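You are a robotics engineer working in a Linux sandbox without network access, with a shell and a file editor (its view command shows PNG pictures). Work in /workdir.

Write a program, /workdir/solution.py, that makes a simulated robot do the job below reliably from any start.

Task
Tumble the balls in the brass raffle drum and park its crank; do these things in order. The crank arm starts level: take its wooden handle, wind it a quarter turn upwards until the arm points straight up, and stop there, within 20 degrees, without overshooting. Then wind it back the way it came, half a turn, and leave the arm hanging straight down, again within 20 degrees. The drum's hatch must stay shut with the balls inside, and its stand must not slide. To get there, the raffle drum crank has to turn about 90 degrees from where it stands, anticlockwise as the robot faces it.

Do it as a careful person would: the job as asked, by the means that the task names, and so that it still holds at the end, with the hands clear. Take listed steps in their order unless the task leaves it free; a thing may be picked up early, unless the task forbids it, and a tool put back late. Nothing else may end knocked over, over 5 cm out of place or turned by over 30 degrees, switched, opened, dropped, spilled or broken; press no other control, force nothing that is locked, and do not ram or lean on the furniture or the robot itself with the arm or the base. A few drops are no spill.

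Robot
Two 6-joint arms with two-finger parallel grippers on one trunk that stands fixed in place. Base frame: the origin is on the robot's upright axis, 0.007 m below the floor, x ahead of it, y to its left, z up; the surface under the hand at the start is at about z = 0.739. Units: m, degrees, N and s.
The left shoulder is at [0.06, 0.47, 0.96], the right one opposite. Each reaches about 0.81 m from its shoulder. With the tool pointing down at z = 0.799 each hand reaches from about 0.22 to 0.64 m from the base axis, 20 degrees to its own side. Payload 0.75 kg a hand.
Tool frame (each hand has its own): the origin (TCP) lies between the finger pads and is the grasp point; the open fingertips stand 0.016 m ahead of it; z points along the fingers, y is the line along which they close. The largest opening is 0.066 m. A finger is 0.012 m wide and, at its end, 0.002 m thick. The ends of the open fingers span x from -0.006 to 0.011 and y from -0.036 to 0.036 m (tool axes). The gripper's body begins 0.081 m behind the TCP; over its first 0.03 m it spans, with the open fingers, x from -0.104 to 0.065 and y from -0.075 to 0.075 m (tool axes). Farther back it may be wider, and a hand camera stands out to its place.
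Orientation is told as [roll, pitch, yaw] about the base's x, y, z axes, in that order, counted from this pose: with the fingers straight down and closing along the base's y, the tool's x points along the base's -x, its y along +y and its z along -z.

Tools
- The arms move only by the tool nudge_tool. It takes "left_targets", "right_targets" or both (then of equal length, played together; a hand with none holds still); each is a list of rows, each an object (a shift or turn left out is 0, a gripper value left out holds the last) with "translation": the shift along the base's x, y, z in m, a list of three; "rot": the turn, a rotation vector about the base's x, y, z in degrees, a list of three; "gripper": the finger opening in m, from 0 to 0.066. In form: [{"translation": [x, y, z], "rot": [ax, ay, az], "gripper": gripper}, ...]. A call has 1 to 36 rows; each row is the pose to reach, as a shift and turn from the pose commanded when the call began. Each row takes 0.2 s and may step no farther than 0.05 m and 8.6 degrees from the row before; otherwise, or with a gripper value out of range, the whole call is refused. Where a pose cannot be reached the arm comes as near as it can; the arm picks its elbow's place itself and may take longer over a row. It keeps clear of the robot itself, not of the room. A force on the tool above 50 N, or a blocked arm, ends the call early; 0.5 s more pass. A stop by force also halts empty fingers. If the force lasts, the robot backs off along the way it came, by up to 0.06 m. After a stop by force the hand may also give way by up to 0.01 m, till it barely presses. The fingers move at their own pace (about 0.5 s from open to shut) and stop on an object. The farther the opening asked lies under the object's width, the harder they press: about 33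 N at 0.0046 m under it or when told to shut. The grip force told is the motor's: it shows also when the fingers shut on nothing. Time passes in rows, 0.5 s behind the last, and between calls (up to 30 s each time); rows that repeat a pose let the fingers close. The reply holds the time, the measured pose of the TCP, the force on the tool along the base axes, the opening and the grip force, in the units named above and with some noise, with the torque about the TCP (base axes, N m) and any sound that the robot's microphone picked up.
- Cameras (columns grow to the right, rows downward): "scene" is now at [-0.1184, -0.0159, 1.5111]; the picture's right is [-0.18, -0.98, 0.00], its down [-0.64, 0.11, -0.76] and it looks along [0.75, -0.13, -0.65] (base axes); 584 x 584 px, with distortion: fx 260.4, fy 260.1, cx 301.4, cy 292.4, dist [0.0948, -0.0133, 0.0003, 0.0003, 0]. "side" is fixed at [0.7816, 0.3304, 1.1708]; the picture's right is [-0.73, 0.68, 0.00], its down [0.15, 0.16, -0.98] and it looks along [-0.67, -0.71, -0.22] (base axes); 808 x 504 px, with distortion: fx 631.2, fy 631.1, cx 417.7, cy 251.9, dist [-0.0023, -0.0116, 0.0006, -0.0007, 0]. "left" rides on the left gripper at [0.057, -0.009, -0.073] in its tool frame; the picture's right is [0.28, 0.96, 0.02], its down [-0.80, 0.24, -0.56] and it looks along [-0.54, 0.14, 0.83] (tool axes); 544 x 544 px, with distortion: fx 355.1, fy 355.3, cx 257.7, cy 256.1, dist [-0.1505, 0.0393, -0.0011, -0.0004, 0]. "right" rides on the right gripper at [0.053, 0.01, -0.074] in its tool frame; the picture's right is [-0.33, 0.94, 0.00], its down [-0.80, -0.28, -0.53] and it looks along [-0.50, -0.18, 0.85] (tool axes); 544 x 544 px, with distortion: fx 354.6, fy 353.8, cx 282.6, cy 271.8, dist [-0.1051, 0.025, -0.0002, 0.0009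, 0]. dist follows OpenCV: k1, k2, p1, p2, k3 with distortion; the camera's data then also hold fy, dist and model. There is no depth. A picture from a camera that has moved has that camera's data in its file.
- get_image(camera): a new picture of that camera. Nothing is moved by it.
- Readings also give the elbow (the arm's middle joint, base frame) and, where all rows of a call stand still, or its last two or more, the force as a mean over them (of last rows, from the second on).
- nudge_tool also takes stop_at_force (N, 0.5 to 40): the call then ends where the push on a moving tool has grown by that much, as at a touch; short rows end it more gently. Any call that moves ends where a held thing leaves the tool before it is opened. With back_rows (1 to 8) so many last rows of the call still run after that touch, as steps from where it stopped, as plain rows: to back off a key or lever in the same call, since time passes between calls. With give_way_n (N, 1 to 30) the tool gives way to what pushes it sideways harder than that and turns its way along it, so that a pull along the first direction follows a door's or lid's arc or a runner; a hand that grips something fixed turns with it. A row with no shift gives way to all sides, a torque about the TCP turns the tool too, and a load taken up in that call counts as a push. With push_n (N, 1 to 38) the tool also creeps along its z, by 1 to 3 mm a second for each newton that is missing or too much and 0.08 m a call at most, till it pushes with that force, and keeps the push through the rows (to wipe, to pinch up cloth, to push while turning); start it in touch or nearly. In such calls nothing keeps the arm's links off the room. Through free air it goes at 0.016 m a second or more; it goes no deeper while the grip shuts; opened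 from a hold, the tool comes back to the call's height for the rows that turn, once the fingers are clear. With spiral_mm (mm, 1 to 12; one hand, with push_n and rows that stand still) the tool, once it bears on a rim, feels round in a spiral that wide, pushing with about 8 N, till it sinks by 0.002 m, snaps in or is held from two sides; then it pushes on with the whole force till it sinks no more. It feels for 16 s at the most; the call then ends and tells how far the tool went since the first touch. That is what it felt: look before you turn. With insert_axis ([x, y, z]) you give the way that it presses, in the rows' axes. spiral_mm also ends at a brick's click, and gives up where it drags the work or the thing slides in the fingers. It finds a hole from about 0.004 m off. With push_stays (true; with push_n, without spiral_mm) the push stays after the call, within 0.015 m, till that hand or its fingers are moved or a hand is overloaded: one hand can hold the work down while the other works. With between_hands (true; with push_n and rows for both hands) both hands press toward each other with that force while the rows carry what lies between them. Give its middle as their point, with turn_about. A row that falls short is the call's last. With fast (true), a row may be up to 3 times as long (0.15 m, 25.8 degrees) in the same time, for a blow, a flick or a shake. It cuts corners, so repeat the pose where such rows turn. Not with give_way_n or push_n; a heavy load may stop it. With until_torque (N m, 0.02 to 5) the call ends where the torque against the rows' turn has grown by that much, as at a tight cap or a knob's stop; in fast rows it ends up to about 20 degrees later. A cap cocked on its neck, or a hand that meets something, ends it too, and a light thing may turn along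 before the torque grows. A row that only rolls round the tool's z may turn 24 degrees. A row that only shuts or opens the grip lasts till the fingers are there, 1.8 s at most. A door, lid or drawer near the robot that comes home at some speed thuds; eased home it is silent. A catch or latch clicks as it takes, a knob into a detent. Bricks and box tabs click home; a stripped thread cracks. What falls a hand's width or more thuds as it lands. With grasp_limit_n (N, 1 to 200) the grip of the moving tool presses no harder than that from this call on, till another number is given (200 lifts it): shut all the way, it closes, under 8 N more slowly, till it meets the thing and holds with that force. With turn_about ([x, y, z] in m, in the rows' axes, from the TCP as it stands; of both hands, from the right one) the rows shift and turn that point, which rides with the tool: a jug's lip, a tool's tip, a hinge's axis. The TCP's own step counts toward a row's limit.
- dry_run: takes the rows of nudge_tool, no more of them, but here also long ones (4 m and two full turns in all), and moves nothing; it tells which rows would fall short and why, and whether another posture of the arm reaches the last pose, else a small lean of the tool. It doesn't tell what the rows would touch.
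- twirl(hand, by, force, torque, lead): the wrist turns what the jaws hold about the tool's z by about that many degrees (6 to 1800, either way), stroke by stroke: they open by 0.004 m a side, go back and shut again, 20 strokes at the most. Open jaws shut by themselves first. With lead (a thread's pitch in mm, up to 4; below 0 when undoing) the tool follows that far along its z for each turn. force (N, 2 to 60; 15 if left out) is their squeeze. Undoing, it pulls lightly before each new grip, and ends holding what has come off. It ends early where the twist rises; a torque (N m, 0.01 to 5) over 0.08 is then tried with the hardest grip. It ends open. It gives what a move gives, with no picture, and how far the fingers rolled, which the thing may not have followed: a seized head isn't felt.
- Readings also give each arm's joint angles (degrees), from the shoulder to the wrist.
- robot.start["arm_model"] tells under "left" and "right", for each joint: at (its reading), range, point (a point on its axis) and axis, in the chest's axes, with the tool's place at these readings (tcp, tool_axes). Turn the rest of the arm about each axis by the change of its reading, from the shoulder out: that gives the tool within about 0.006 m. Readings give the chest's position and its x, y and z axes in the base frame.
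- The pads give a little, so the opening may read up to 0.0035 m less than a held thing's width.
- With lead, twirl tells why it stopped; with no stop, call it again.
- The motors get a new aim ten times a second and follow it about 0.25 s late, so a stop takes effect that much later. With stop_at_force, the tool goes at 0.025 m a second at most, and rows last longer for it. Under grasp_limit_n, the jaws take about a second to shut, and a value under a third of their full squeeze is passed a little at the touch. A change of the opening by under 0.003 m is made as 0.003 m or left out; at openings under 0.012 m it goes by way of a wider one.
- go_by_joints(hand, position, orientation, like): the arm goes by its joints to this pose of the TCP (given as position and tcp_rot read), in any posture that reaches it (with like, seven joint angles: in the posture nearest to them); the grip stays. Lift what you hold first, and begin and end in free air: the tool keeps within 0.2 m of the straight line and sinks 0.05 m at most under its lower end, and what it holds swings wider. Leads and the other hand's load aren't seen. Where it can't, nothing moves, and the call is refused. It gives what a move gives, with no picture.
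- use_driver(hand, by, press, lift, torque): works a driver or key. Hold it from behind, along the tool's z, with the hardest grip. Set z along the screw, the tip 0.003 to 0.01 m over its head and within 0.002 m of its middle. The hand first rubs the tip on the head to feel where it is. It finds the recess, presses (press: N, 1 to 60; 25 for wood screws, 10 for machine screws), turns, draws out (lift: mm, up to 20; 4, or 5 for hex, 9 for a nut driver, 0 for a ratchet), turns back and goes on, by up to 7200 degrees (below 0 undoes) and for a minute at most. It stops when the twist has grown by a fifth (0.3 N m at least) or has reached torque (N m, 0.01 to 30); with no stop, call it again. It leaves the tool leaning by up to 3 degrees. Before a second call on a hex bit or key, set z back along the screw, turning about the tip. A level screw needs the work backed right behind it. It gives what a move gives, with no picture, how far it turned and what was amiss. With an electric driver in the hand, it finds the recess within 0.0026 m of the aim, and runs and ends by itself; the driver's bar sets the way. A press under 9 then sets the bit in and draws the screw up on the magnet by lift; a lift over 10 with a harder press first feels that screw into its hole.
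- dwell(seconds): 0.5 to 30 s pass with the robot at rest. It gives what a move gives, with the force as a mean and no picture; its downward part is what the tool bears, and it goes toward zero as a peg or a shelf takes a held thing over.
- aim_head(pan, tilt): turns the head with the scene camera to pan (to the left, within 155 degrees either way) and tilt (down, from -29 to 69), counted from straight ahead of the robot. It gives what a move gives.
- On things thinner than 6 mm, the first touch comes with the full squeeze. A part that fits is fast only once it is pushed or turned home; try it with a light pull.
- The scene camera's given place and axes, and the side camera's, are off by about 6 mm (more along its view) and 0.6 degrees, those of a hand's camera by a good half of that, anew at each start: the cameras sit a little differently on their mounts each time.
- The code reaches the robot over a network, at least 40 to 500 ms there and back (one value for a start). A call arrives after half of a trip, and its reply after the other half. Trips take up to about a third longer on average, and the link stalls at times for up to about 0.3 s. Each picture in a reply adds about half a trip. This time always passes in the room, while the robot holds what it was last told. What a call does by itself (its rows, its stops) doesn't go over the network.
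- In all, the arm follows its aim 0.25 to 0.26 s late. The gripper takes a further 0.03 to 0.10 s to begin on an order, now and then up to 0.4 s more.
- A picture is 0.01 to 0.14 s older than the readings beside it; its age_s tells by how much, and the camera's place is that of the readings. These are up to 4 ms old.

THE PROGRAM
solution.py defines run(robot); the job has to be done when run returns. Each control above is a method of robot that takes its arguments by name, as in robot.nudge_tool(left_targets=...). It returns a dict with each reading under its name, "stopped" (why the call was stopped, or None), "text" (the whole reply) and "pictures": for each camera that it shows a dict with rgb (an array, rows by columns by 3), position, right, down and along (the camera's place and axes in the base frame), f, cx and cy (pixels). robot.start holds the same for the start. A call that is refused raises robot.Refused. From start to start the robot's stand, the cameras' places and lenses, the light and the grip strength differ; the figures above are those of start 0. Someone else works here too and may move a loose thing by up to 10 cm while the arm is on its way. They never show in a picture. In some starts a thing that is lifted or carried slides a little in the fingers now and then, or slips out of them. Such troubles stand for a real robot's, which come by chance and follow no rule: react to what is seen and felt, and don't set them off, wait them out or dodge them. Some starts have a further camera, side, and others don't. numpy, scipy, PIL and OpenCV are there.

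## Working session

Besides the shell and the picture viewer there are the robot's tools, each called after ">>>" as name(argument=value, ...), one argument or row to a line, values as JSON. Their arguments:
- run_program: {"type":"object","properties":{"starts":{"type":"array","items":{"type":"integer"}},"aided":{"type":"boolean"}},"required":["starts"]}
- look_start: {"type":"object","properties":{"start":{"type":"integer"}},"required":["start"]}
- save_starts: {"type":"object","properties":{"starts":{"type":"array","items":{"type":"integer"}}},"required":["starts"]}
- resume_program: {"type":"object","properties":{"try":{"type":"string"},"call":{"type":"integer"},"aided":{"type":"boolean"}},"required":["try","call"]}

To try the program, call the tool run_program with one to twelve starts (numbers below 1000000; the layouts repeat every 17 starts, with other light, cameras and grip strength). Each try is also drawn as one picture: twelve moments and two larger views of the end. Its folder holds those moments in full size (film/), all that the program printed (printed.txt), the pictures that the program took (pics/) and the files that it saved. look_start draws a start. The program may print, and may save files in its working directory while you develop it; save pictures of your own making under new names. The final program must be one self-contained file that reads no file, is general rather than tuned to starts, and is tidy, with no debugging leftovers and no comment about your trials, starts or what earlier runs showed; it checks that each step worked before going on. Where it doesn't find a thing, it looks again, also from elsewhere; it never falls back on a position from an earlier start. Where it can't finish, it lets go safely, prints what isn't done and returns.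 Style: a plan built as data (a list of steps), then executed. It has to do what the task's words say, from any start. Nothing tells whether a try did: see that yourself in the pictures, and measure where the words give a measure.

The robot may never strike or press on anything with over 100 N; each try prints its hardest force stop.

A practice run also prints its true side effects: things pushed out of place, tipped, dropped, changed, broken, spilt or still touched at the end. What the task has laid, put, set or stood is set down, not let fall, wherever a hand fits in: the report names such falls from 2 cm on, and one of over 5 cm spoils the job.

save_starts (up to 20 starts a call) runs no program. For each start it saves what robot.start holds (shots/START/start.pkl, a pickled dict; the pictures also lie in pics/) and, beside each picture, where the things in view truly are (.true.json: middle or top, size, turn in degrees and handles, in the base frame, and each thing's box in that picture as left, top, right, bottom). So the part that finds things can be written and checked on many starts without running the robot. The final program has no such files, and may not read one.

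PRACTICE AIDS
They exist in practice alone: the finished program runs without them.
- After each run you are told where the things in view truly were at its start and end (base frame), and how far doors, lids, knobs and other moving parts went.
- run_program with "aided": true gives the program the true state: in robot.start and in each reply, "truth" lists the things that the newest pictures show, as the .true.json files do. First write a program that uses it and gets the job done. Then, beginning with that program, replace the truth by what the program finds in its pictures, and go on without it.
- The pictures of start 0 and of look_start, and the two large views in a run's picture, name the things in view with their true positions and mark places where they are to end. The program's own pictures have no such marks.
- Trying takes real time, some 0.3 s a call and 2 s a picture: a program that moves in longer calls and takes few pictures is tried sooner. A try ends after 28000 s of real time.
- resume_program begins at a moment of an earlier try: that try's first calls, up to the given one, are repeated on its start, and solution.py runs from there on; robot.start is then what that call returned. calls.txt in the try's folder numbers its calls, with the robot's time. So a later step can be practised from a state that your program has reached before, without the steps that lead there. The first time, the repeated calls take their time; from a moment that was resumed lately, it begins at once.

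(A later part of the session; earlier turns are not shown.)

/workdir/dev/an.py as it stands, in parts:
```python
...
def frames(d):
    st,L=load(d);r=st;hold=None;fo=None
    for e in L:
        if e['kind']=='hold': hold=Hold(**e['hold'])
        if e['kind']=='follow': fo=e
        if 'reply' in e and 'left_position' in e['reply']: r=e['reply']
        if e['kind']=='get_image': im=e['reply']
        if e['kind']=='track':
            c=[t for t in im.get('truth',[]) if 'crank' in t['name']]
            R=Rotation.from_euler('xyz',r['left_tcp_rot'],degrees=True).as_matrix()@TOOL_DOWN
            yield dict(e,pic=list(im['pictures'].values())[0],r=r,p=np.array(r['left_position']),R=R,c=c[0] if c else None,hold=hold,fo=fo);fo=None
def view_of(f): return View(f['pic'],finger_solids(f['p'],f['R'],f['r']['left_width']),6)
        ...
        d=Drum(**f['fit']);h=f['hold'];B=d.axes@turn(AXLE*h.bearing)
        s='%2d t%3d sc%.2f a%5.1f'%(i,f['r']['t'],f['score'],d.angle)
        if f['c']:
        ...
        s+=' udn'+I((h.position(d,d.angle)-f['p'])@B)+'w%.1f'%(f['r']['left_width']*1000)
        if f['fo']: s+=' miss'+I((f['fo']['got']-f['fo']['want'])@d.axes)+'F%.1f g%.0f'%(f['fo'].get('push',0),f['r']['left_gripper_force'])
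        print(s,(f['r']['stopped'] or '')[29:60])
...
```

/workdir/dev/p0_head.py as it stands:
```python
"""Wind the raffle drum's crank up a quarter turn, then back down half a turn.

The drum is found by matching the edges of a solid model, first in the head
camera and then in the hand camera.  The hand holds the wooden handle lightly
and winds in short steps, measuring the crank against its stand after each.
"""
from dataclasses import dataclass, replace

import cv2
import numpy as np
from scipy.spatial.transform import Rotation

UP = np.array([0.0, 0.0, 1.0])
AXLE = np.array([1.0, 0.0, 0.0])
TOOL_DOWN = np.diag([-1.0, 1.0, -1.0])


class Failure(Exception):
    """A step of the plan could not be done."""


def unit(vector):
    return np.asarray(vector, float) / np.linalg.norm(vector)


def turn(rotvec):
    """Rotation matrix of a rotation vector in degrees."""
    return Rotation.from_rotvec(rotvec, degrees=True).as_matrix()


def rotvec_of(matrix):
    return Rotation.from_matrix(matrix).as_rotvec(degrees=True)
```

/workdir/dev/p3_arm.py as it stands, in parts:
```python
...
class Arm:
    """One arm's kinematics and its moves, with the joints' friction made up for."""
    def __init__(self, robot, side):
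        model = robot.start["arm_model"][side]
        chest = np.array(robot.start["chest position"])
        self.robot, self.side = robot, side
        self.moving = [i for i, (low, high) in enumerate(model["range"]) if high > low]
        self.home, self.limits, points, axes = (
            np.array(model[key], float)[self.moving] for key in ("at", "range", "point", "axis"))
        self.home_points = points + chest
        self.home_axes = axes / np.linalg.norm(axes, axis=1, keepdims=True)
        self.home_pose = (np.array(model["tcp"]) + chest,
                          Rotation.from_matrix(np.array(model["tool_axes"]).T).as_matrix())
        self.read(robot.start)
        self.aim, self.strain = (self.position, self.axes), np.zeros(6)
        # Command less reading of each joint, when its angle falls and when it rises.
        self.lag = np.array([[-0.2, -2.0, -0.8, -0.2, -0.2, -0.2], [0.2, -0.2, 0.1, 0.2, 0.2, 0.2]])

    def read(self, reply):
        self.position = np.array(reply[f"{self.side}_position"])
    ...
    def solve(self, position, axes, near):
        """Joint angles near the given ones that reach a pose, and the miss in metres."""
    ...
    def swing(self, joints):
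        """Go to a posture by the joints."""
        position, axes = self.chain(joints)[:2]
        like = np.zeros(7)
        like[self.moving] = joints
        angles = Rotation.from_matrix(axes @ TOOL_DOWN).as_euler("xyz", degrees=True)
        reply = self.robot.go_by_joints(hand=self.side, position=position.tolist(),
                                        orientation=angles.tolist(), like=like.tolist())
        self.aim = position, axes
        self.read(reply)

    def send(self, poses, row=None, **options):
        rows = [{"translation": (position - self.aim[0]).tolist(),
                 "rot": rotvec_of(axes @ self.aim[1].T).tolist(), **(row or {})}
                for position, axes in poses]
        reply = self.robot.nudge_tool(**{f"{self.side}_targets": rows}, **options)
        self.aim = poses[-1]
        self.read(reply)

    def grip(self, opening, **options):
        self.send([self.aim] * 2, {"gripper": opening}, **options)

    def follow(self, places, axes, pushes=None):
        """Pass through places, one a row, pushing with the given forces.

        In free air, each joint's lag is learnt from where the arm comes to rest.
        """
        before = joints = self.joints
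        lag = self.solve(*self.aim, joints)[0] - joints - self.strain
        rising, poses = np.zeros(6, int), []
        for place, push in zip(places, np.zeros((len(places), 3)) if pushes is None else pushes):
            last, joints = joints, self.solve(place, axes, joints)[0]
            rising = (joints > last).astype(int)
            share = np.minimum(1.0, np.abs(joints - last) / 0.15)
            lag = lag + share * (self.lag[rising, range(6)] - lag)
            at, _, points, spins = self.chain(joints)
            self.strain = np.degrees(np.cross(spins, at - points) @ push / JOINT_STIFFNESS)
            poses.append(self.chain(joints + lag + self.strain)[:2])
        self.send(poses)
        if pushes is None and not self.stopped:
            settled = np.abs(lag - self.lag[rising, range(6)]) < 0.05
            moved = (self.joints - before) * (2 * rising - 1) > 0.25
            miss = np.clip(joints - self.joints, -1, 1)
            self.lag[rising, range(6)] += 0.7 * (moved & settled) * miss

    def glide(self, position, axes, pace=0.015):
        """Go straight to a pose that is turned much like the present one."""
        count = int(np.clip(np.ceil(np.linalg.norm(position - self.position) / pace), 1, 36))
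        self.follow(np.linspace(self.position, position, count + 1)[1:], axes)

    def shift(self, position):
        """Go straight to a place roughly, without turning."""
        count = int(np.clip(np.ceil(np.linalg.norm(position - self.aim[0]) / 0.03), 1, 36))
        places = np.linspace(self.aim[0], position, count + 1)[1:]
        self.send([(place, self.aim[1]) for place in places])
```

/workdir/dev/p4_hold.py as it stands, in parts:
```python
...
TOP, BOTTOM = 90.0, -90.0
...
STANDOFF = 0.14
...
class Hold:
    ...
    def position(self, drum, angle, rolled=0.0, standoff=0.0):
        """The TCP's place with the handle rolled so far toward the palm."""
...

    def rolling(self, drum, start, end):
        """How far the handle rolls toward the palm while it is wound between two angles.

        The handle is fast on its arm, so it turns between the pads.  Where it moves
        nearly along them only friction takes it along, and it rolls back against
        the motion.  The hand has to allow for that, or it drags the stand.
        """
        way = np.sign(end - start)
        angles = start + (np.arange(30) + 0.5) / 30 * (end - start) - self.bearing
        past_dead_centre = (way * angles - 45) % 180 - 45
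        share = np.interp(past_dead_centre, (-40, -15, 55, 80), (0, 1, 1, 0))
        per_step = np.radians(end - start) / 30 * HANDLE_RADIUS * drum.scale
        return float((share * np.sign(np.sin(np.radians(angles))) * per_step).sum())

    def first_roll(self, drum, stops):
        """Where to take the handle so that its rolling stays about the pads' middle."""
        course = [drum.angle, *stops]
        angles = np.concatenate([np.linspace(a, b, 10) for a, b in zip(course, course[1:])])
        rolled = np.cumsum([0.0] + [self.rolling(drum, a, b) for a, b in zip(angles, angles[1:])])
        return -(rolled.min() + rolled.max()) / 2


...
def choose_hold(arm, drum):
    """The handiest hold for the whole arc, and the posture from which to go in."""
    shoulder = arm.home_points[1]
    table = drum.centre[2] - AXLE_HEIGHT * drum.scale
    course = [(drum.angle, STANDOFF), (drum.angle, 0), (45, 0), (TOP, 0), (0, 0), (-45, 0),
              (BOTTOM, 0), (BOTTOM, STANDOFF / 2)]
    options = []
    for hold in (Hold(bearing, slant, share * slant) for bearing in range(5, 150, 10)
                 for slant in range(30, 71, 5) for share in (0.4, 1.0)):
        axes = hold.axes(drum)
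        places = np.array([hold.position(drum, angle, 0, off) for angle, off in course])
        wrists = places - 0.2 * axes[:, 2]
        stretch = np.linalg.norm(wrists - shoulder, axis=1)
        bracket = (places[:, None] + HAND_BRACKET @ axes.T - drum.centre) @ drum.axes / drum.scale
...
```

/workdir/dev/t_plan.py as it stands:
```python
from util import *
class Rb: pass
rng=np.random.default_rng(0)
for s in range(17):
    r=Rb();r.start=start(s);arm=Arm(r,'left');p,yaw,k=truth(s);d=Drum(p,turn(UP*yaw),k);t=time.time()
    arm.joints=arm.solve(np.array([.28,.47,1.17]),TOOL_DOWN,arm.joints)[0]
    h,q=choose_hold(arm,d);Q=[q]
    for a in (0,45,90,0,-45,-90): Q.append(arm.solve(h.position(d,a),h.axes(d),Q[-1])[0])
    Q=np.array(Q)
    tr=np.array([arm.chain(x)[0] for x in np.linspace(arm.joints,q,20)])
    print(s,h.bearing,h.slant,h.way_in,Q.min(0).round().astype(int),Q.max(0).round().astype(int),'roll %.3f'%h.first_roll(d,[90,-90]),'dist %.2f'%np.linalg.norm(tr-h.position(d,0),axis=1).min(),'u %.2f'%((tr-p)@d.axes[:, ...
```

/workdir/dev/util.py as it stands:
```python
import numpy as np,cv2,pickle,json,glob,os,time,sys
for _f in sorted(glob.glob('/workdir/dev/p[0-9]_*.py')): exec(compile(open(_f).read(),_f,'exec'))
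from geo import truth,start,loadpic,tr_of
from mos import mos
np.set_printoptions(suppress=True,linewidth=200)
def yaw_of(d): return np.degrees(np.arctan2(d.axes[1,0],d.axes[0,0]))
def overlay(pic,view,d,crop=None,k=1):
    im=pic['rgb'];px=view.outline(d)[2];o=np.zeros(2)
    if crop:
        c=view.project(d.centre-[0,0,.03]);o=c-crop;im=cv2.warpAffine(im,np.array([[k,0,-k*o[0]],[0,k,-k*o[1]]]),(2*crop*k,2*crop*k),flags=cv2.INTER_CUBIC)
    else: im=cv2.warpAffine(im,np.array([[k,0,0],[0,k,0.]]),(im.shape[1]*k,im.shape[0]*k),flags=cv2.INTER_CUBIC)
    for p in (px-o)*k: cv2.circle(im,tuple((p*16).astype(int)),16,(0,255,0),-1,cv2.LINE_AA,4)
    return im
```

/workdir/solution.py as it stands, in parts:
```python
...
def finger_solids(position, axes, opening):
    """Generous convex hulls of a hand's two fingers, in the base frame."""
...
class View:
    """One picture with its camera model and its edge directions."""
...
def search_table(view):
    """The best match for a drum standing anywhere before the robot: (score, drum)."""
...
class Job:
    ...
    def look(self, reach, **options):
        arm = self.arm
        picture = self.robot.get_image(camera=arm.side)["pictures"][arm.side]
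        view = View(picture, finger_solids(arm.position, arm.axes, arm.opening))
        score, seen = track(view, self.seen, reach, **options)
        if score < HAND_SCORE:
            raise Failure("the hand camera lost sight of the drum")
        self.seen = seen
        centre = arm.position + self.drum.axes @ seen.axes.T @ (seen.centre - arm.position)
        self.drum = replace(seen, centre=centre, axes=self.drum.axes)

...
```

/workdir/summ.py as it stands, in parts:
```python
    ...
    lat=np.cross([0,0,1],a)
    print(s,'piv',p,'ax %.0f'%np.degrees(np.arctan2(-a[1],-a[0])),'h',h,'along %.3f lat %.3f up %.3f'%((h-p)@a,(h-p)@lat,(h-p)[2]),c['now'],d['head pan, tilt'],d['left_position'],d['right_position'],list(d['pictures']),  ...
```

```bash
cd /workdir/dev; export OMP_NUM_THREADS=1
python - <<'E'
s=open('p0_head.py').read()
s=s.replace("from dataclasses import dataclass, replace\n","from dataclasses import dataclass, replace\nfrom itertools import cycle\n")
open('p0_head.py','w').write(s)

s=open('p3_arm.py').read()
s=s.replace('''            self.aim, self.strain = (self.position, self.axes), np.zeros(6)

    def chain''','''            self.aim, self.strain = (self.position, self.axes), np.zeros(6)
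            if "left the tool" not in self.stopped:     # the opening tells whether it has
                raise Failure(f"the {self.side} arm {self.stopped}")

    def chain''')
s=s.replace('''        self.aim = position, axes
        self.read(reply)
''','''        self.aim, self.strain = (position, axes), np.zeros(6)
        self.read(reply)
        self.check_arrival()

    def check_arrival(self):
        if np.linalg.norm(self.position - self.aim[0]) > 0.04:
            raise Failure(f"the {self.side} hand did not arrive")
''')
s=s.replace("def follow(self, places, axes, pushes=None):","def follow(self, places, axes, pushes=None, **options):")
s=s.replace('''        lag = self.solve(*self.aim, joints)[0] - joints - self.strain
''','''        lag = self.solve(*self.aim, joints)[0] - joints - self.strain
        lag = np.clip(lag, *np.sort(self.lag, axis=0))
''')
s=s.replace('''            last, joints = joints, self.solve(place, axes, joints)[0]
''','''            last, (joints, miss) = joints, self.solve(place, axes, joints)
            if miss > 0.003 or (np.clip(joints, *self.limits.T) != joints).any():
                raise Failure("the way is out of the arm's reach")
''')
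s=s.replace('''        self.send(poses)
        if pushes''','''        self.send(poses, **options)
        if pushes''')
s=s.replace('''            miss = np.clip(joints - self.joints, -1, 1)
            self.lag[rising, range(6)] += 0.7 * (moved & settled) * miss''','''            short = np.clip(joints - self.joints, -1, 1)
            self.lag[rising, range(6)] += 0.7 * (moved & settled) * short''')
open('p3_arm.py','w').write(s)

s=open('p4_hold.py').read()
s=s.replace('''    course = [(drum.angle, STANDOFF), (drum.angle, 0), (45, 0), (TOP, 0), (0, 0), (-45, 0),
              (BOTTOM, 0), (BOTTOM, STANDOFF / 2)]''','''    course = [(0, STANDOFF), (TOP, STANDOFF / 2), (TOP, 0), (45, 0), (0, 0), (-45, 0),
              (BOTTOM, 0), (BOTTOM, STANDOFF / 2)]''')
s=s.replace('''    def rolling(self''','''    def offsets(self, drum, position):
        """Where the handle lies in a hand at this place: outward, palmward and sideways."""
        return (self.position(drum, drum.angle) - position) @ drum.axes @ turn(AXLE * self.bearing)

    def angle_at(self, drum, position, rolled):
        """The crank's angle when a hand at this place has the handle."""
        middle = (self.position(drum, 0, rolled) + self.position(drum, 180, rolled)) / 2
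        _, right, up = (position - middle) @ drum.axes
        return float(np.degrees(np.arctan2(up, right)))

    def rolling(self''')
open('p4_hold.py','w').write(s)
E
cat > p5_job.py <<'E'
# ---------------------------------------------------------------- the job

OPEN = 0.066
LIGHTEST_GRIP, HARDEST_PUSH = 3.0, 10.0
STEP = 10.0
SCENE_SCORE, HAND_SCORE = 0.42, 0.45
GLANCES = [(0, 40), (25, 40), (-25, 40), (10, 55)]


class Job:
    """The steps of the plan, and what they know of the drum and the hand."""

    def __init__(self, robot):
        self.robot = robot
        self.arm, self.idle_arm = Arm(robot, "left"), Arm(robot, "right")
        self.glances = cycle([robot.start["head pan, tilt"], *GLANCES])
        self.angle = 0.0        # of the crank, above level
        self.parked = None      # the working arm's posture out of the way
        self.seen = None        # the drum as the hand camera places it
        self.drum = None        # the same without the error in the hand's attitude
        self.hold = None        # set while the hand is at the drum
        self.attitude = None    # the hand's axes there
        self.circle = None      # set while the handle is held: the drum as the arm feels it
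        self.rolled = 0.0       # how far the held handle lies toward the palm

    def park_arms(self):
        for arm in (self.idle_arm, self.arm):
            arm.shift(np.r_[0.28, arm.home_points[1][1], max(1.18, arm.position[2])])
            arm.check_arrival()
        self.parked = self.arm.joints

    def picture(self, camera):
        return self.robot.get_image(camera=camera)["pictures"][camera]

    def find_drum(self):
        for _ in GLANCES:
            pan, tilt = next(self.glances)
            self.robot.aim_head(pan=pan, tilt=tilt)
            score, drum = search_table(View(self.picture("scene")), self.angle)
            if score > SCENE_SCORE:
                yaw = np.degrees(np.arctan2(drum.axes[1, 0], drum.axes[0, 0]))
                self.drum = self.seen = replace(drum, axes=turn(UP * yaw))
                return
        raise Failure("the head camera does not show the drum")

    def look(self, reach=30, sweep=15):
        """Measure the drum with the hand camera, and tell whether that worked."""
        arm = self.arm
        fingers = finger_solids(arm.position, arm.axes, arm.opening)
        view = View(self.picture(arm.side), fingers, spacing=6)
        score, seen = track(view, replace(self.seen, angle=self.angle), reach, sweep)
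        righted = self.drum.axes @ seen.axes.T
        drum = replace(seen, centre=arm.position + righted @ (seen.centre - arm.position),
                       axes=self.drum.axes)
        if score < HAND_SCORE or np.linalg.norm(rotvec_of(righted)) > 15:
            return False
        if self.circle:
            _, rolled, sideways = self.hold.offsets(drum, arm.position)
            angle = self.hold.angle_at(self.circle, arm.position, rolled)
            if abs(sideways) > 0.01 or abs(angle - drum.angle) > 8:
                return False
            self.rolled, self.angle = rolled, angle
        else:
            self.angle = drum.angle
        self.seen, self.drum = seen, drum
        return True

    def survey(self, sweep=15):
        if not (self.look(110, sweep) or self.look(170, sweep)):
            raise Failure("the hand camera does not show the drum")

    def move_to(self, angle, standoff, rolled=0.0):
        self.attitude = self.hold.axes(self.seen)
        self.arm.glide(self.hold.position(self.drum, angle, rolled, standoff), self.attitude)

    def face_crank(self):
        self.find_drum()
        self.hold, posture = choose_hold(self.arm, self.drum)
        self.arm.swing(posture)
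        self.survey(sweep=45)

    def take_handle(self, *stops):
        if not self.hold:
            self.face_crank()
        arm, hold = self.arm, self.hold
        rolled = hold.first_roll(self.drum, stops)
        for standoff in (0.08, 0.04, 0.0, 0.0, 0.0):
            self.move_to(self.angle, standoff, rolled)
            if not self.look():
                self.survey()
            miss = np.linalg.norm(hold.position(self.drum, self.angle, rolled, standoff)
                                  - arm.position)
            if miss > 0.02 + standoff / 4:
                raise Failure("the handle is not where it was seen")
            if standoff + miss < 0.003:
                break
        arm.grip(0.0, grasp_limit_n=LIGHTEST_GRIP)
        self.check_grip()
        if not self.look():
            self.survey()
        self.rolled = hold.offsets(self.drum, arm.position)[1]
        error = arm.position - hold.position(self.drum, self.angle, self.rolled)
        self.circle = replace(self.drum, centre=self.drum.centre + error)

    def check_grip(self):
        if not 0.01 < self.arm.opening < 0.03:
            raise Failure("the fingers do not hold the handle")

    def wind_step(self, step, push, firmer):
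        """Lead the handle round by step degrees, pushing it along with some newtons."""
        arm, hold, circle = self.arm, self.hold, self.circle
        angles = self.angle + step * np.arange(1, 4) / 3
        rolls = [self.rolled + hold.rolling(circle, self.angle, angle) for angle in angles]
        places = [hold.position(circle, angle, rolled) for angle, rolled in zip(angles, rolls)]
        pushes = [np.sign(step) * push * circle.axes @ turn(AXLE * angle) @ UP for angle in angles]
        along_pads = np.sin(np.radians(angles[1] - hold.bearing)) ** 2
        arm.follow(places, self.attitude, pushes,
                   grasp_limit_n=LIGHTEST_GRIP + along_pads * (0.7 * push + firmer))
        self.check_grip()
        self.rolled = rolls[-1]
        self.angle = hold.angle_at(circle, arm.position, self.rolled)

    def wind(self, goal):
        if not self.circle:
            self.take_handle(goal, BOTTOM)
        way = np.sign(goal - self.angle)
        push, firmer, unseen, stalls = 2.5, 0.0, 0, 0
        while (rest := way * (goal - self.angle)) > 4:
            start, step = self.angle, min(rest - 1, STEP)
            self.wind_step(way * step, push, firmer)
            expected = self.rolled
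            unseen = 0 if self.look() else unseen + 1
            gained = way * (self.angle - start)
            stalls += gained < 1
            push = np.clip(push + np.clip(0.25 * (0.8 * step - gained), -1.5, 1.5), 0, HARDEST_PUSH)
            if abs(self.rolled - expected) > 0.004:
                firmer = min(firmer + 2, 8)
            if unseen > 4:
                raise Failure("the hand camera lost sight of the drum")
            if stalls > 12:
                raise Failure("the crank does not turn under a gentle push")
            if not -0.016 < self.rolled < 0.035:
                raise Failure("the handle slid along the fingers")
        self.arm.follow([self.arm.position], self.attitude, [np.zeros(3)])
        self.arm.read(self.robot.dwell(seconds=1.5))

    def let_go(self):
        self.circle = None
        self.arm.grip(OPEN, grasp_limit_n=200)
        if self.arm.opening < OPEN - 0.01:
            raise Failure("the fingers did not open")
        if self.hold.offsets(self.drum, self.arm.position)[0] > -0.06:
            self.move_to(self.angle, STANDOFF / 2)
        self.move_to(0.0, STANDOFF)

    def leave(self, goal):
        if not self.hold:
            self.face_crank()
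        for _ in range(3):
            if self.circle:
                self.let_go()
                self.survey(sweep=45)
            if abs(self.angle - goal) < 12:
                return
            self.wind(goal)
        raise Failure("the crank does not stay parked")

    def withdraw(self):
        """Let go and draw the hand back, so that a step can begin afresh."""
        if self.hold:
            self.let_go()
            self.arm.swing(self.parked)
            self.hold = None


PLAN = [
    ("move the hands out of the way", Job.park_arms, ()),
    ("find the crank", Job.face_crank, ()),
    ("take the wooden handle", Job.take_handle, (TOP, BOTTOM)),
    ("wind the crank straight up", Job.wind, (TOP,)),
    ("wind the crank back to hang straight down", Job.wind, (BOTTOM,)),
    ("leave the crank parked, with the hand clear", Job.leave, (BOTTOM,)),
]
ATTEMPTS = 4


def carry_out(job, name, action, arguments):
    """Try a step, withdrawing after each failure; tell whether it was done."""
    troubles = (Failure, job.robot.Refused)
    for _ in range(ATTEMPTS):
        try:
            action(job, *arguments)
            return True
        except troubles as trouble:
            print(f"Trying to {name}: {trouble}.")
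        try:
            job.withdraw()
        except troubles as trouble:
            print(f"Trying to withdraw: {trouble}.")
    return False


def run(robot):
    job = Job(robot)
    for index, step in enumerate(PLAN):
        if not carry_out(job, *step):
            print("Not done: " + "; ".join(name for name, _, _ in PLAN[index:]) + ".")
            return
        print(f"Done: {step[0]} (crank at {job.angle:+.0f} degrees from level).")
E
cat > hook.py <<'E'


_run=run; _track=track
def run(robot):
    import pickle,traceback
    LOG=[]; last={}
    class W:
        start=robot.start; Refused=robot.Refused
        def __getattr__(s,n):
            def f(**k):
                r=getattr(robot,n)(**k)
                LOG.append(dict(kind=n,args=k,reply=r))
                return r
            return f
    def track(view,guess,*a,**k):
        o=_track(view,guess,*a,**k)
        LOG.append(dict(kind='track',guess=vars(guess),a=a,k=k,score=o[0],fit=vars(o[1])))
        return o
    globals()['track']=track
    _s=search_table
    def st(view,a):
        o=_s(view,a); LOG.append(dict(kind='scene',score=o[0],fit=vars(o[1]))); return o
    globals()['search_table']=st
    _f=Arm.follow
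    def follow(s,places,axes,*a,**k):
        _f(s,places,axes,*a,**k); LOG.append(dict(kind='follow',want=places[-1],axes=axes,got=s.position,lag=s.lag.copy(),aim=s.aim,push=np.linalg.norm(a[0][-1]) if a else 0,grip=k.get('grasp_limit_n',0)))
    Arm.follow=follow
    _l=Job.look
    def look(s,*a,**k):
        o=_l(s,*a,**k); LOG[-1].update(ok=o,angle=s.angle,held=bool(s.circle)); return o
    Job.look=look
    _c=choose_hold
    def ch(arm,drum,*a,**k):
        o=_c(arm,drum,*a,**k); LOG.append(dict(kind='hold',hold=vars(o[0]),drum=vars(drum)));return o
    globals()['choose_hold']=ch
    try: _run(W())
    except Exception: traceback.print_exc(limit=-2)
    pickle.dump((robot.start,LOG),open('log.pkl','wb'))
E
python - <<'E'
s=open('/workdir/dev/an.py').read()
s=s.replace("s='%2d t%3d sc%.2f a%5.1f'%(i,f['r']['t'],f['score'],d.angle)","s='%2d t%3d sc%.2f%s a%5.1f f%5.1f'%(i,f['r']['t'],f['score'],' ' if f.get('ok',1) else '!',d.angle,f.get('angle',0))")
s=s.replace("'F%.1f g%.0f'%(f['fo'].get('push',0),f['r']['left_gripper_force'])","'F%.1f g%.0f/%.0f'%(f['fo'].get('push',0),f['r']['left_gripper_force'],f['fo'].get('grip',0))")
s=s.replace("[29:60]","[29:39]")
open('/workdir/dev/an.py','w').write(s)
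E
python t_plan.py | cut -c1-100; cat p?_*.py hook.py > ../solution.py; df -h /workdir | tail -1
```

```text
0 55 40 16.0 [ 67  27  59 -78  36  34] [ 83  53  95 -59  49  65] roll 0.001 dist 0.14 u 0.30 0.1s
1 25 40 16.0 [  50   16   80 -121   31   35] [ 65  46 118 -95  49  66] roll 0.003 dist 0.14 u 0.30 0
2 95 40 16.0 [  35   14   79   55   29 -105] [ 47  47 118  80  40 -72] roll 0.004 dist 0.14 u 0.31 0
3 65 40 16.0 [ 60  26  65 -79  26  39] [ 75  53 102 -55  37  77] roll 0.000 dist 0.14 u 0.31 0.1s
4 5 45 18.0 [  60   18   89 -119   52   33] [  81   42  119 -102   74   55] roll 0.002 dist 0.14 u 0
5 75 40 16.0 [  -9   -8   85   44   27 -113] [  8  26 122  72  44 -80] roll 0.001 dist 0.14 u 0.29 0
6 35 40 16.0 [ -26    5   95 -102  -67  -13] [ -3  29 119 -80 -48  21] roll 0.003 dist 0.14 u 0.29 0
7 65 40 16.0 [ 62  29  55 -70  39  43] [ 79  53  89 -54  54  69] roll 0.000 dist 0.14 u 0.29 0.1s
8 55 40 16.0 [  16   25   66 -119  -37   17] [ 31  57 108 -83 -25  61] roll 0.001 dist 0.14 u 0.31 0
9 55 35 14.0 [ -26  -15  101 -114  -50   12] [ -2  19 134 -74 -29  57] roll 0.001 dist 0.14 u 0.29 0
10 35 35 14.0 [ 55  25  60 -94  42  26] [ 72  50  96 -74  56  55] roll 0.003 dist 0.14 u 0.30 0.1s
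11 5 50 20.0 [  6  26  61 -73 -54 -55] [ 22  56 106 -42 -30 -18] roll 0.002 dist 0.14 u 0.29 0.2s
12 5 55 22.0 [  46   24   63 -150   23   40] [  53   59  118 -123   51   75] roll 0.002 dist 0.14 u 
13 5 60 60.0 [-47  32  62 -91 -85 -36] [-26  56  94 -80 -65 -12] roll 0.002 dist 0.13 u -0.00 0.1s
14 95 40 16.0 [ -47    2  120   52   50 -138] [ -19   28  136   79   70 -110] roll 0.005 dist 0.14 u
15 15 50 20.0 [  40   23   79 -143   27   53] [  47   54  125 -126   51   81] roll 0.003 dist 0.14 u
16 35 40 16.0 [ 10  27  68 -94 -42 -20] [ 26  58 111 -57 -27  21] roll 0.002 dist 0.14 u 0.31 0.3s
/dev/vda        252G  2.0G   80G   3% /
```

>>> run_program(
  starts=[11,2,16],
  aided=true,
)

```text
start 11: the program ran to its end; ended at 84 s after 84 calls; force stops 0; side effects: none; picture: runs/008_start11/film.png
truly, at the start (base frame, m): raffle drum crank middle [0.656, -0.029, 0.983], turned to 89.8 degrees (shut 0.0, open 360.0); dice cup middle [0.505, -0.508, 0.849], turned 37.0 degrees; die middle [0.543, -0.416, 0.812], turned 45.0 degrees; die middle [0.491, -0.309, 0.812], turned -172.0 degrees; die middle [0.482, -0.259, 0.812], turned -161.0 degrees; black rook middle [0.562, -0.638, 0.846], turned 176.0 degrees
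truly, at the end (base frame, m): raffle drum crank middle [0.667, -0.029, 0.97], turned to 0.7 degrees (shut 0.0, open 360.0); raffle ball middle [0.679, 0.06, 0.914], turned 115.0 degrees; raffle ball middle [0.719, 0.055, 0.913], turned 150.0 degrees; raffle ball middle [0.699, 0.02, 0.914], turned 160.0 degrees; raffle ball middle [0.708, -0.02, 0.913], turned 117.0 degrees; raffle drum hatch middle [0.669, -0.037, 1.078], turned to -0.0 degrees (shut 0.0, open 115.0); raffle ball middle [0.703, -0.06, 0.913], turned -177.0 degrees; raffle drum middle [0.667, -0.037, 0.898], turned 82.0 degrees; raffle ball middle [0.66, -0.084, 0.914], turned 159.0 degrees; dice cup middle [0.505, -0.508, 0.849], turned 37.0 degrees; raffle ball middle [0.697, -0.1, 0.913], turned -164.0 degrees; raffle ball middle [0.691, -0.139, 0.913], turned 60.0 degrees; die middle [0.491, -0.309, 0.812], turned -172.0 degrees; die middle [0.543, -0.416, 0.812], turned 45.0 degrees
truly, parts that move: raffle drum crank turns from 0 (shut) to 360 (open) degrees: 89.8 at the start, 0.5 to 178.5 on the way, 0.7 at the end; raffle drum hatch turns from 0 (shut) to 115 (open) degrees: 0 at the start, 0 to 0.2 on the way, -0 at the end
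Done: move the hands out of the way (crank at +0 degrees from level).
Done: find the crank (crank at +0 degrees from level).
Done: take the wooden handle (crank at +0 degrees from level).
Done: wind the crank straight up (crank at +88 degrees from level).
Done: wind the crank back to hang straight down (crank at -89 degrees from level).
Done: leave the crank parked, with the hand clear (crank at -89 degrees from level).

start 2: the program ran to its end; ended at 107 s after 92 calls; force stops 0; side effects: none; picture: runs/008_start2/film.png
truly, at the start (base frame, m): raffle drum crank middle [0.461, -0.154, 0.869], turned to 89.8 degrees (shut 0.0, open 360.0); raffle ball middle [0.46, -0.093, 0.801], turned 100.0 degrees; raffle ball middle [0.491, -0.088, 0.818], turned 100.0 degrees; raffle ball middle [0.469, -0.137, 0.8], turned 100.0 degrees; raffle ball middle [0.5, -0.131, 0.818], turned 100.0 degrees; raffle drum hatch middle [0.555, -0.145, 0.868], turned to 0.0 degrees (shut 0.0, open 115.0); raffle ball middle [0.477, -0.181, 0.8], turned 100.0 degrees; raffle ball middle [0.507, -0.175, 0.818], turned 100.0 degrees; raffle ball middle [0.484, -0.224, 0.8], turned 100.0 degrees; raffle ball middle [0.515, -0.219, 0.818], turned 100.0 degrees; raffle drum middle [0.473, -0.159, 0.795], turned 100.0 degrees; die middle [0.329, -0.278, 0.72], turned -109.0 degrees; die middle [0.334, -0.365, 0.72], turned 180.0 degrees; die middle [0.386, -0.383, 0.72], turned 96.0 degrees; die middle [0.315, -0.415, 0.72], turned 93.0 degrees
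truly, at the end (base frame, m): raffle drum crank middle [0.472, -0.15, 0.858], turned to 7.2 degrees (shut 0.0, open 360.0); raffle ball middle [0.492, -0.068, 0.811], turned 98.0 degrees; raffle ball middle [0.494, -0.103, 0.805], turned -84.0 degrees; raffle drum hatch middle [0.486, -0.154, 0.951], turned to -0.0 degrees (shut 0.0, open 115.0); raffle ball middle [0.499, -0.139, 0.805], turned 134.0 degrees; raffle ball middle [0.52, -0.154, 0.83], turned -87.0 degrees; raffle ball middle [0.504, -0.174, 0.805], turned 66.0 degrees; raffle drum middle [0.475, -0.156, 0.795], turned 99.0 degrees; raffle ball middle [0.526, -0.189, 0.83], turned -115.0 degrees; raffle ball middle [0.51, -0.21, 0.805], turned 77.0 degrees; raffle ball middle [0.528, -0.234, 0.825], turned -54.0 degrees; die middle [0.329, -0.278, 0.72], turned -109.0 degrees; dice cup middle [0.333, -0.545, 0.754], turned 39.0 degrees
truly, parts that move: raffle drum crank turns from 0 (shut) to 360 (open) degrees: 89.8 at the start, 6.2 to 179.3 on the way, 7.2 at the end; raffle drum hatch turns from 0 (shut) to 115 (open) degrees: 0 at the start, 0 to 0.2 on the way, -0 at the end
Done: move the hands out of the way (crank at +0 degrees from level).
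Done: find the crank (crank at -0 degrees from level).
Done: take the wooden handle (crank at +2 degrees from level).
Done: wind the crank straight up (crank at +89 degrees from level).
Done: wind the crank back to hang straight down (crank at -89 degrees from level).
Done: leave the crank parked, with the hand clear (crank at -83 degrees from level).

start 16: the program ran to its end; ended at 121 s after 118 calls; force stops 0; side effects: none; picture: runs/008_start16/film.png
truly, at the start (base frame, m): raffle drum crank middle [0.659, -0.028, 0.884], turned to 89.8 degrees (shut 0.0, open 360.0); die middle [0.477, -0.184, 0.73], turned -136.0 degrees; die middle [0.502, -0.251, 0.73], turned 100.0 degrees
truly, at the end (base frame, m): raffle drum crank middle [0.692, -0.025, 0.873], turned to 5.6 degrees (shut 0.0, open 360.0); raffle ball middle [0.727, 0.054, 0.82], turned 83.0 degrees; raffle ball middle [0.745, 0.035, 0.846], turned 123.0 degrees; raffle ball middle [0.725, 0.017, 0.82], turned 78.0 degrees; raffle ball middle [0.735, -0.015, 0.836], turned 121.0 degrees; raffle drum hatch middle [0.703, -0.032, 0.97], turned to -0.0 degrees (shut 0.0, open 115.0); raffle ball middle [0.722, -0.046, 0.82], turned 155.0 degrees; raffle drum middle [0.693, -0.032, 0.808], turned 87.0 degrees; raffle ball middle [0.72, -0.084, 0.82], turned 173.0 degrees; raffle ball middle [0.718, -0.121, 0.82], turned 131.0 degrees; raffle ball middle [0.74, -0.121, 0.85], turned 69.0 degrees
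truly, parts that move: raffle drum crank turns from 0 (shut) to 360 (open) degrees: 89.8 at the start, 3.1 to 176.2 on the way, 5.6 at the end; raffle drum hatch turns from 0 (shut) to 115 (open) degrees: 0 at the start, 0 to 0.2 on the way, -0 at the end
Done: move the hands out of the way (crank at +0 degrees from level).
Done: find the crank (crank at -1 degrees from level).
Done: take the wooden handle (crank at -0 degrees from level).
Done: wind the crank straight up (crank at +89 degrees from level).
Done: wind the crank back to hang straight down (crank at -92 degrees from level).
Done: leave the crank parked, with the hand clear (crank at -85 degrees from level).
```

```bash
cd /workdir/dev; export OMP_NUM_THREADS=1; python an.py ../runs/008_start16 | cut -c1-140; python an.py ../runs/008_start2 | cut -c1-140 | tail -22
```

```text
Hold(bearing=35, slant=40, way_in=16.0)
 0 t 14 sc0.73  a -0.6 f -0.6 T -0.2 slide[0 0]     0.0 rot[-1  0  0]    udn[-137  -49    8]w66.1 
 1 t 16 sc0.72  a -0.5 f -0.5 T -0.2 slide[0 0]     0.0 rot[0 0 1]       udn[-79 -20   2]  w66.1 miss[ 0  1 -1]     F0.0 g0/0 
 2 t 18 sc0.72  a  0.0 f  0.0 T -0.2 slide[0 0]     0.0 rot[-1  0  1]    udn[-38  -9   3]  w66.1 miss[ 0  1 -2]     F0.0 g0/0 
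 3 t 19 sc0.71  a  0.2 f  0.2 T -0.2 slide[0 0]     0.0 rot[-1  0  1]    udn[1 2 0]        w66.1 miss[-1 -1  0]     F0.0 g0/0 
 4 t 24 sc0.70  a -0.0 f -0.0 T -0.5 slide[0 0]     0.0 rot[-1  0  1]    udn[3 4 1]        w17.5 
 5 t 26 sc0.71  a  4.2 f  4.0 T  3.8 slide[0 0]     0.0 rot[-1  0  1]    udn[2 3 1]        w17.5 miss[ 0  1 -7]     F2.5 g4/3 
 6 t 27 sc0.71  a  6.4 f  6.2 T  6.0 slide[0 0]     0.0 rot[-1  0  1]    udn[3 2 1]        w17.5 miss[ 0  1 -9]     F3.5 g4/3 
 7 t 29 sc0.73  a 14.1 f 14.6 T 13.8 slide[1 0]    -0.6 rot[-1  0  1]    udn[2 2 0]        w17.9 miss[ 0 -1 -2]     F4.9 g4/3 
 8 t 30 sc0.70  a 20.6 f 21.7 T 20.4 slide[1 0]    -0.6 rot[-1  0  1]    udn[3 2 1]        w17.9 miss[ 0 -1 -4]     F4.8 g5/3 
 9 t 32 sc0.70  a 28.3 f 29.4 T 28.0 slide[2 0]    -0.6 rot[-1  0  1]    udn[3 2 1]        w17.9 miss[ 0  0 -3]     F5.1 g5/3 
10 t 33 sc0.70  a 37.3 f 39.0 T 37.0 slide[2 0]    -0.6 rot[-1  0  1]    udn[2 1 1]        w17.9 miss[ 0 -1 -1]     F5.1 g5/3 
11 t 35 sc0.71  a 47.7 f 49.9 T 47.7 slide[2 0]    -0.6 rot[0 0 1]       udn[3 1 0]        w17.9 miss[ 0 -1  0]     F4.7 g5/3 
12 t 37 sc0.71  a 58.4 f 61.1 T 58.6 slide[2 0]    -0.6 rot[0 0 1]       udn[3 0 0]        w18.2 miss[ 0 -1  1]     F4.0 g4/3 
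13 t 38 sc0.73  a 68.9 f 71.7 T 68.9 slide[2 0]    -0.6 rot[0 0 1]       udn[3 0 0]        w18.2 miss[0 0 0]        F3.2 g3/4 
14 t 40 sc0.68  a 77.5 f 80.3 T 77.7 slide[2 0]    -0.6 rot[0 0 0]       udn[3 2 0]        w17.9 miss[ 0  0 -1]     F2.6 g2/4 
15 t 42 sc0.69  a 86.4 f 88.8 T 86.2 slide[2 0]    -0.6 rot[0 0 0]       udn[3 4 0]        w17.5 miss[ 0 -1  0]     F2.4 g3/4  the held 
16 t 46 sc0.71  a 76.2 f 78.7 T 76.0 slide[2 0]    -0.6 rot[0 0 0]       udn[3 3 0]        w17.9 miss[0 0 0]        F2.5 g4/4 
17 t 47 sc0.73  a 67.8 f 69.9 T 67.7 slide[1 0]    -0.6 rot[0 0 1]       udn[3 1 0]        w17.9 miss[ 0 -1  1]     F2.0 g4/3 
18 t 49 sc0.71  a 64.8 f 62.6 T 64.7 slide[-2  1]   0.6 rot[0 0 0]       udn[3 1 0]        w18.2 miss[ 1 -3  3]     F1.8 g5/3 
19 t 51 sc0.70  a 58.5 f 56.5 T 58.8 slide[-2  1]   0.6 rot[0 0 1]       udn[3 0 0]        w18.6 miss[ 1 -2  5]     F1.9 g3/3 
20 t 52 sc0.69  a 51.7 f 50.0 T 52.1 slide[-2  1]   0.6 rot[0 0 1]       udn[ 3 -1  0]     w18.2 miss[ 0 -1  5]     F2.4 g3/3 
21 t 54 sc0.70  a 47.8 f 45.9 T 47.7 slide[-2  1]   0.6 rot[0 0 1]       udn[ 3 -1  0]     w18.6 miss[ 0 -2  7]     F2.8 g4/3 
22 t 56 sc0.71  a 38.4 f 36.8 T 38.1 slide[-2  1]   0.6 rot[0 0 1]       udn[3 0 0]        w18.2 miss[0 1 2]        F3.8 g3/3 
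23 t 57 sc0.70  a 32.3 f 31.0 T 32.0 slide[-2  1]   0.6 rot[0 0 1]       udn[3 0 0]        w18.2 miss[0 1 6]        F3.5 g3/3 
24 t 59 sc0.72  a 28.4 f 27.0 T 28.0 slide[-2  1]   0.6 rot[-1  0  1]    udn[3 0 1]        w18.6 miss[0 1 8]        F4.0 g4/3 
25 t 60 sc0.73  a 21.4 f 20.6 T 21.0 slide[-2  1]   0.6 rot[-1  0  1]    udn[3 0 0]        w18.2 miss[0 2 5]        F5.1 g3/3 
26 t 62 sc0.73  a 13.8 f 13.1 T 13.4 slide[-2  1]   0.6 rot[-1  0  1]    udn[3 1 0]        w17.9 miss[0 2 3]        F5.4 g2/3 
27 t 64 sc0.72  a  6.4 f  6.1 T  6.0 slide[-2  1]   0.6 rot[-1  0  1]    udn[3 3 1]        w17.5 miss[0 3 3]        F5.6 g3/4 
28 t 65 sc0.68  a -2.0 f -2.0 T -2.4 slide[-2  1]   0.6 rot[-1  0  1]    udn[3 4 1]        w17.5 miss[0 3 1]        F5.8 g2/4 
29 t 67 sc0.71  a -8.4 f -7.9 T -8.7 slide[-2  1]   0.6 rot[-1  0  1]    udn[3 6 0]        w17.1 miss[0 3 3]        F5.8 g3/5 
30 t 69 sc0.66  a-15.7 f-15.1 T-16.1 slide[-2  1]   0.6 rot[-1  0  1]    udn[3 7 0]        w16.7 miss[1 3 2]        F6.3 g6/6 
31 t 70 sc0.69  a-22.7 f-21.8 T-22.9 slide[-2  1]   0.6 rot[-1  0  1]    udn[3 8 1]        w16.7 miss[1 3 2]        F6.5 g5/6 
32 t 72 sc0.71  a-30.9 f-30.1 T-31.1 slide[-1  1]   0.6 rot[-1  0  1]    udn[3 9 1]        w16.3 miss[1 3 0]        F6.9 g6/7 
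33 t 74 sc0.71  a-38.3 f-37.4 T-38.6 slide[-1  1]   0.0 rot[-1  0  1]    udn[ 2 11  1]     w16.0 miss[1 3 1]        F6.8 g5/7 
34 t 75 sc0.72  a-43.3 f-45.4 T-43.6 slide[1 2]    -0.6 rot[-1  0  1]    udn[ 2 12  1]     w15.6 miss[3 1 4]        F6.9 g6/8 
35 t 77 sc0.71  a-48.5 f-51.8 T-48.9 slide[3 2]    -1.1 rot[-1  0  1]    udn[ 2 13  0]     w15.6 miss[3 2 5]        F6.9 g6/8 
36 t 79 sc0.71  a-53.1 f-60.6 T-53.5 slide[5 3]    -1.7 rot[-1  0  1]    udn[ 1 14  0]     w15.2 miss[ 5 -1  6]     F7.3 g6/8 
37 t 80 sc0.71! a-54.4 f-69.0 T-55.1 slide[10  4]  -2.9 rot[-1  0  1]    udn[ 1 14  0]     w15.2 miss[ 6 -1  9]     F7.1 g6/8 
38 t 82 sc0.45! a-77.0 f-81.2 T-57.0 slide[17  3]  -4.6 rot[-2  0  1]    udn[ 6 -3  3]     w15.2 miss[ 6 -4 12]     F7.0 g6/7 
39 t 83 sc0.46! a-76.5 f-92.3 T-57.8 slide[23  2]  -6.3 rot[-2  0  2]    udn[ 5 -1  2]     w15.2 miss[ 5 -3 13]     F6.0 g6/6 
40 t 91 sc0.73  a-57.4 f-57.4 T-57.5 slide[23  2]  -6.3 rot[-1  0  1]    udn[-122 -131  -15]w66.1 miss[-2 -4 11]     F0.0 g0/0 
41 t 94 sc0.74  a-57.2 f-57.2 T-57.5 slide[23  2]  -6.3 rot[-1  0  1]    udn[-86 -33 -19]  w66.1 miss[ 0 -1 19]     F0.0 g0/0 
42 t 96 sc0.75  a-57.2 f-57.2 T-57.5 slide[23  2]  -6.3 rot[-1  0  1]    udn[-38 -17 -13]  w66.1 miss[-2 -1 13]     F0.0 g0/0 
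43 t 97 sc0.73  a-56.9 f-56.9 T-57.5 slide[23  2]  -6.3 rot[-1  0  1]    udn[ 1 -4 -4]     w66.1 miss[-2  1  4]     F0.0 g0/0 
44 t 99 sc0.69  a-56.6 f-56.6 T-57.5 slide[23  2]  -6.3 rot[-1  0  1]    udn[-1 -2  9]     w66.1 miss[ 1  5 -8]     F0.0 g0/0 
45 t100 sc0.73  a-57.1 f-57.1 T-57.5 slide[23  2]  -6.3 rot[-1  0  1]    udn[ 0 -4  2]     w66.1 miss[-1  1  0]     F0.0 g0/0 
46 t104 sc0.73  a-57.7 f-57.7 T-57.7 slide[23  2]  -6.3 rot[-1  0  1]    udn[ 0 -4  0]     w20.1 
47 t106 sc0.73  a-66.6 f-67.0 T-66.9 slide[23  2]  -6.3 rot[-1  0  1]    udn[ 0 -2  0]     w19.4 miss[-1  1  0]     F2.5 g3/5 
48 t108 sc0.75  a-75.1 f-75.3 T-75.3 slide[23  2]  -6.3 rot[-1  0  0]    udn[ 0 -1  1]     w18.6 miss[-2  2  0]     F2.2 g2/4 
49 t110 sc0.76  a-81.7 f-82.3 T-82.4 slide[23  2]  -6.3 rot[-1  0  0]    udn[0 1 0]        w18.2 miss[-3  4  1]     F2.1 g2/4 
50 t112 sc0.73  a-86.7 f-86.7 T-86.9 slide[23  2]  -6.3 rot[-1  0  0]    udn[0 2 1]        w17.9 miss[-3  2  0]     F2.4 g3/4 
51 t121 sc0.70  a-84.6 f-84.6 T-84.4 slide[23  2]  -6.3 rot[-1  0  0]    udn[-124 -135  -18]w65.7 miss[ 0 -2  6]     F0.0 g0/0 
19 t 58 sc0.70  a 57.3 f 58.1 T 58.1 slide[0 0]     0.0 rot[ 1 -1 -3]    udn[ 2  3 -5]     w17.6 miss[ 0 -4  3]     F2.1 g6/4 
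20 t 60 sc0.71  a 53.7 f 54.5 T 54.5 slide[0 1]     0.0 rot[ 1 -1 -3]    udn[ 2  3 -5]     w17.9 miss[ 0 -6  4]     F2.7 g7/5 
21 t 62 sc0.71  a 46.9 f 47.6 T 47.5 slide[0 1]     0.0 rot[ 1 -2 -3]    udn[ 1  3 -5]     w18.2 miss[ 0 -3  3]     F3.8 g7/6 
22 t 64 sc0.72  a 40.5 f 41.1 T 41.3 slide[-1  1]   0.0 rot[ 1 -1 -3]    udn[ 1  3 -5]     w17.9 miss[ 0 -3  3]     F4.1 g6/6 
23 t 66 sc0.71  a 35.9 f 36.8 T 36.8 slide[-1  1]   0.0 rot[ 0 -1 -3]    udn[ 1  3 -5]     w17.9 miss[ 0 -4  5]     F4.4 g7/7 
24 t 67 sc0.73  a 29.2 f 30.2 T 30.0 slide[-1  1]   0.0 rot[ 0 -1 -3]    udn[ 1  3 -5]     w17.9 miss[ 0 -2  4]     F5.4 g7/8 
25 t 70 sc0.73  a 23.2 f 23.6 T 23.3 slide[-1  1]   0.0 rot[ 0 -2 -3]    udn[ 1  5 -4]     w17.1 miss[ 0 -1  3]     F5.7 g8/8 
26 t 72 sc0.72  a 15.6 f 16.0 T 15.9 slide[-1  1]   0.0 rot[ 0 -2 -3]    udn[ 1  6 -4]     w17.1 miss[ 0 -1  4]     F6.1 g8/9 
27 t 74 sc0.75  a  9.3 f  9.8 T  9.2 slide[-1  1]   0.0 rot[ 0 -2 -3]    udn[ 1  7 -5]     w16.8 miss[0 0 4]        F6.2 g9/9 
28 t 76 sc0.75  a  2.1 f  2.4 T  1.4 slide[-1  1]   0.0 rot[ 0 -2 -3]    udn[ 2  9 -4]     w16.5 miss[0 0 3]        F6.6 g8/10 
29 t 78 sc0.74  a -6.3 f -6.7 T -7.4 slide[-1  1]   0.0 rot[ 0 -2 -3]    udn[ 1 10 -5]     w16.2 miss[0 0 2]        F6.8 g7/10 
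30 t 80 sc0.75  a-15.4 f-15.5 T-16.3 slide[-1  1]   0.0 rot[ 0 -2 -3]    udn[ 1 12 -5]     w16.0 miss[0 1 1]        F6.5 g9/9 
31 t 82 sc0.74  a-22.9 f-22.7 T-23.6 slide[-1  1]   0.0 rot[ 0 -2 -3]    udn[ 1 13 -5]     w15.7 miss[0 1 4]        F6.3 g8/8 
32 t 84 sc0.70  a-31.0 f-30.3 T-31.2 slide[-1  1]   0.0 rot[ 0 -2 -3]    udn[ 0 14 -5]     w15.4 miss[0 1 3]        F6.5 g7/7 
33 t 86 sc0.72  a-38.3 f-37.4 T-38.3 slide[0 1]     0.0 rot[ 0 -2 -3]    udn[ 0 15 -5]     w15.1 miss[-1  1  3]     F6.6 g7/7 
34 t 88 sc0.73  a-44.1 f-43.5 T-44.2 slide[0 1]     0.0 rot[ 0 -2 -3]    udn[ 1 17 -5]     w14.8 miss[-1  2  4]     F6.8 g6/6 
35 t 90 sc0.71  a-51.1 f-50.7 T-51.3 slide[0 1]     0.0 rot[ 0 -2 -3]    udn[ 0 18 -5]     w14.6 miss[-1  2  3]     F7.3 g5/5 
36 t 91 sc0.70  a-58.6 f-58.0 T-58.4 slide[0 1]     0.0 rot[ 0 -2 -3]    udn[ 0 19 -5]     w14.3 miss[-1  2  3]     F7.5 g4/5 
37 t 93 sc0.71  a-65.9 f-65.6 T-65.8 slide[0 1]     0.0 rot[ 0 -2 -3]    udn[ 0 20 -4]     w14.0 miss[-1  2  2]     F7.7 g3/4 
38 t 95 sc0.71  a-73.7 f-75.7 T-73.0 slide[1 2]    -0.6 rot[ 0 -2 -3]    udn[-1 21 -4]     w14.0 miss[ 1 -1  2]     F7.8 g3/3 
39 t 97 sc0.72  a-85.2 f-88.6 T-83.8 slide[2 3]    -1.1 rot[ 1 -2 -3]    udn[-3 19 -4]     w14.3 miss[ 2 -3  3]     F7.2 g5/3 
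40 t106 sc0.76  a-82.6 f-82.6 T-82.8 slide[2 3]    -1.1 rot[ 0 -2 -4]    udn[-129 -107   67]w65.8 miss[-2 -3  8]     F0.0 g0/0 
```

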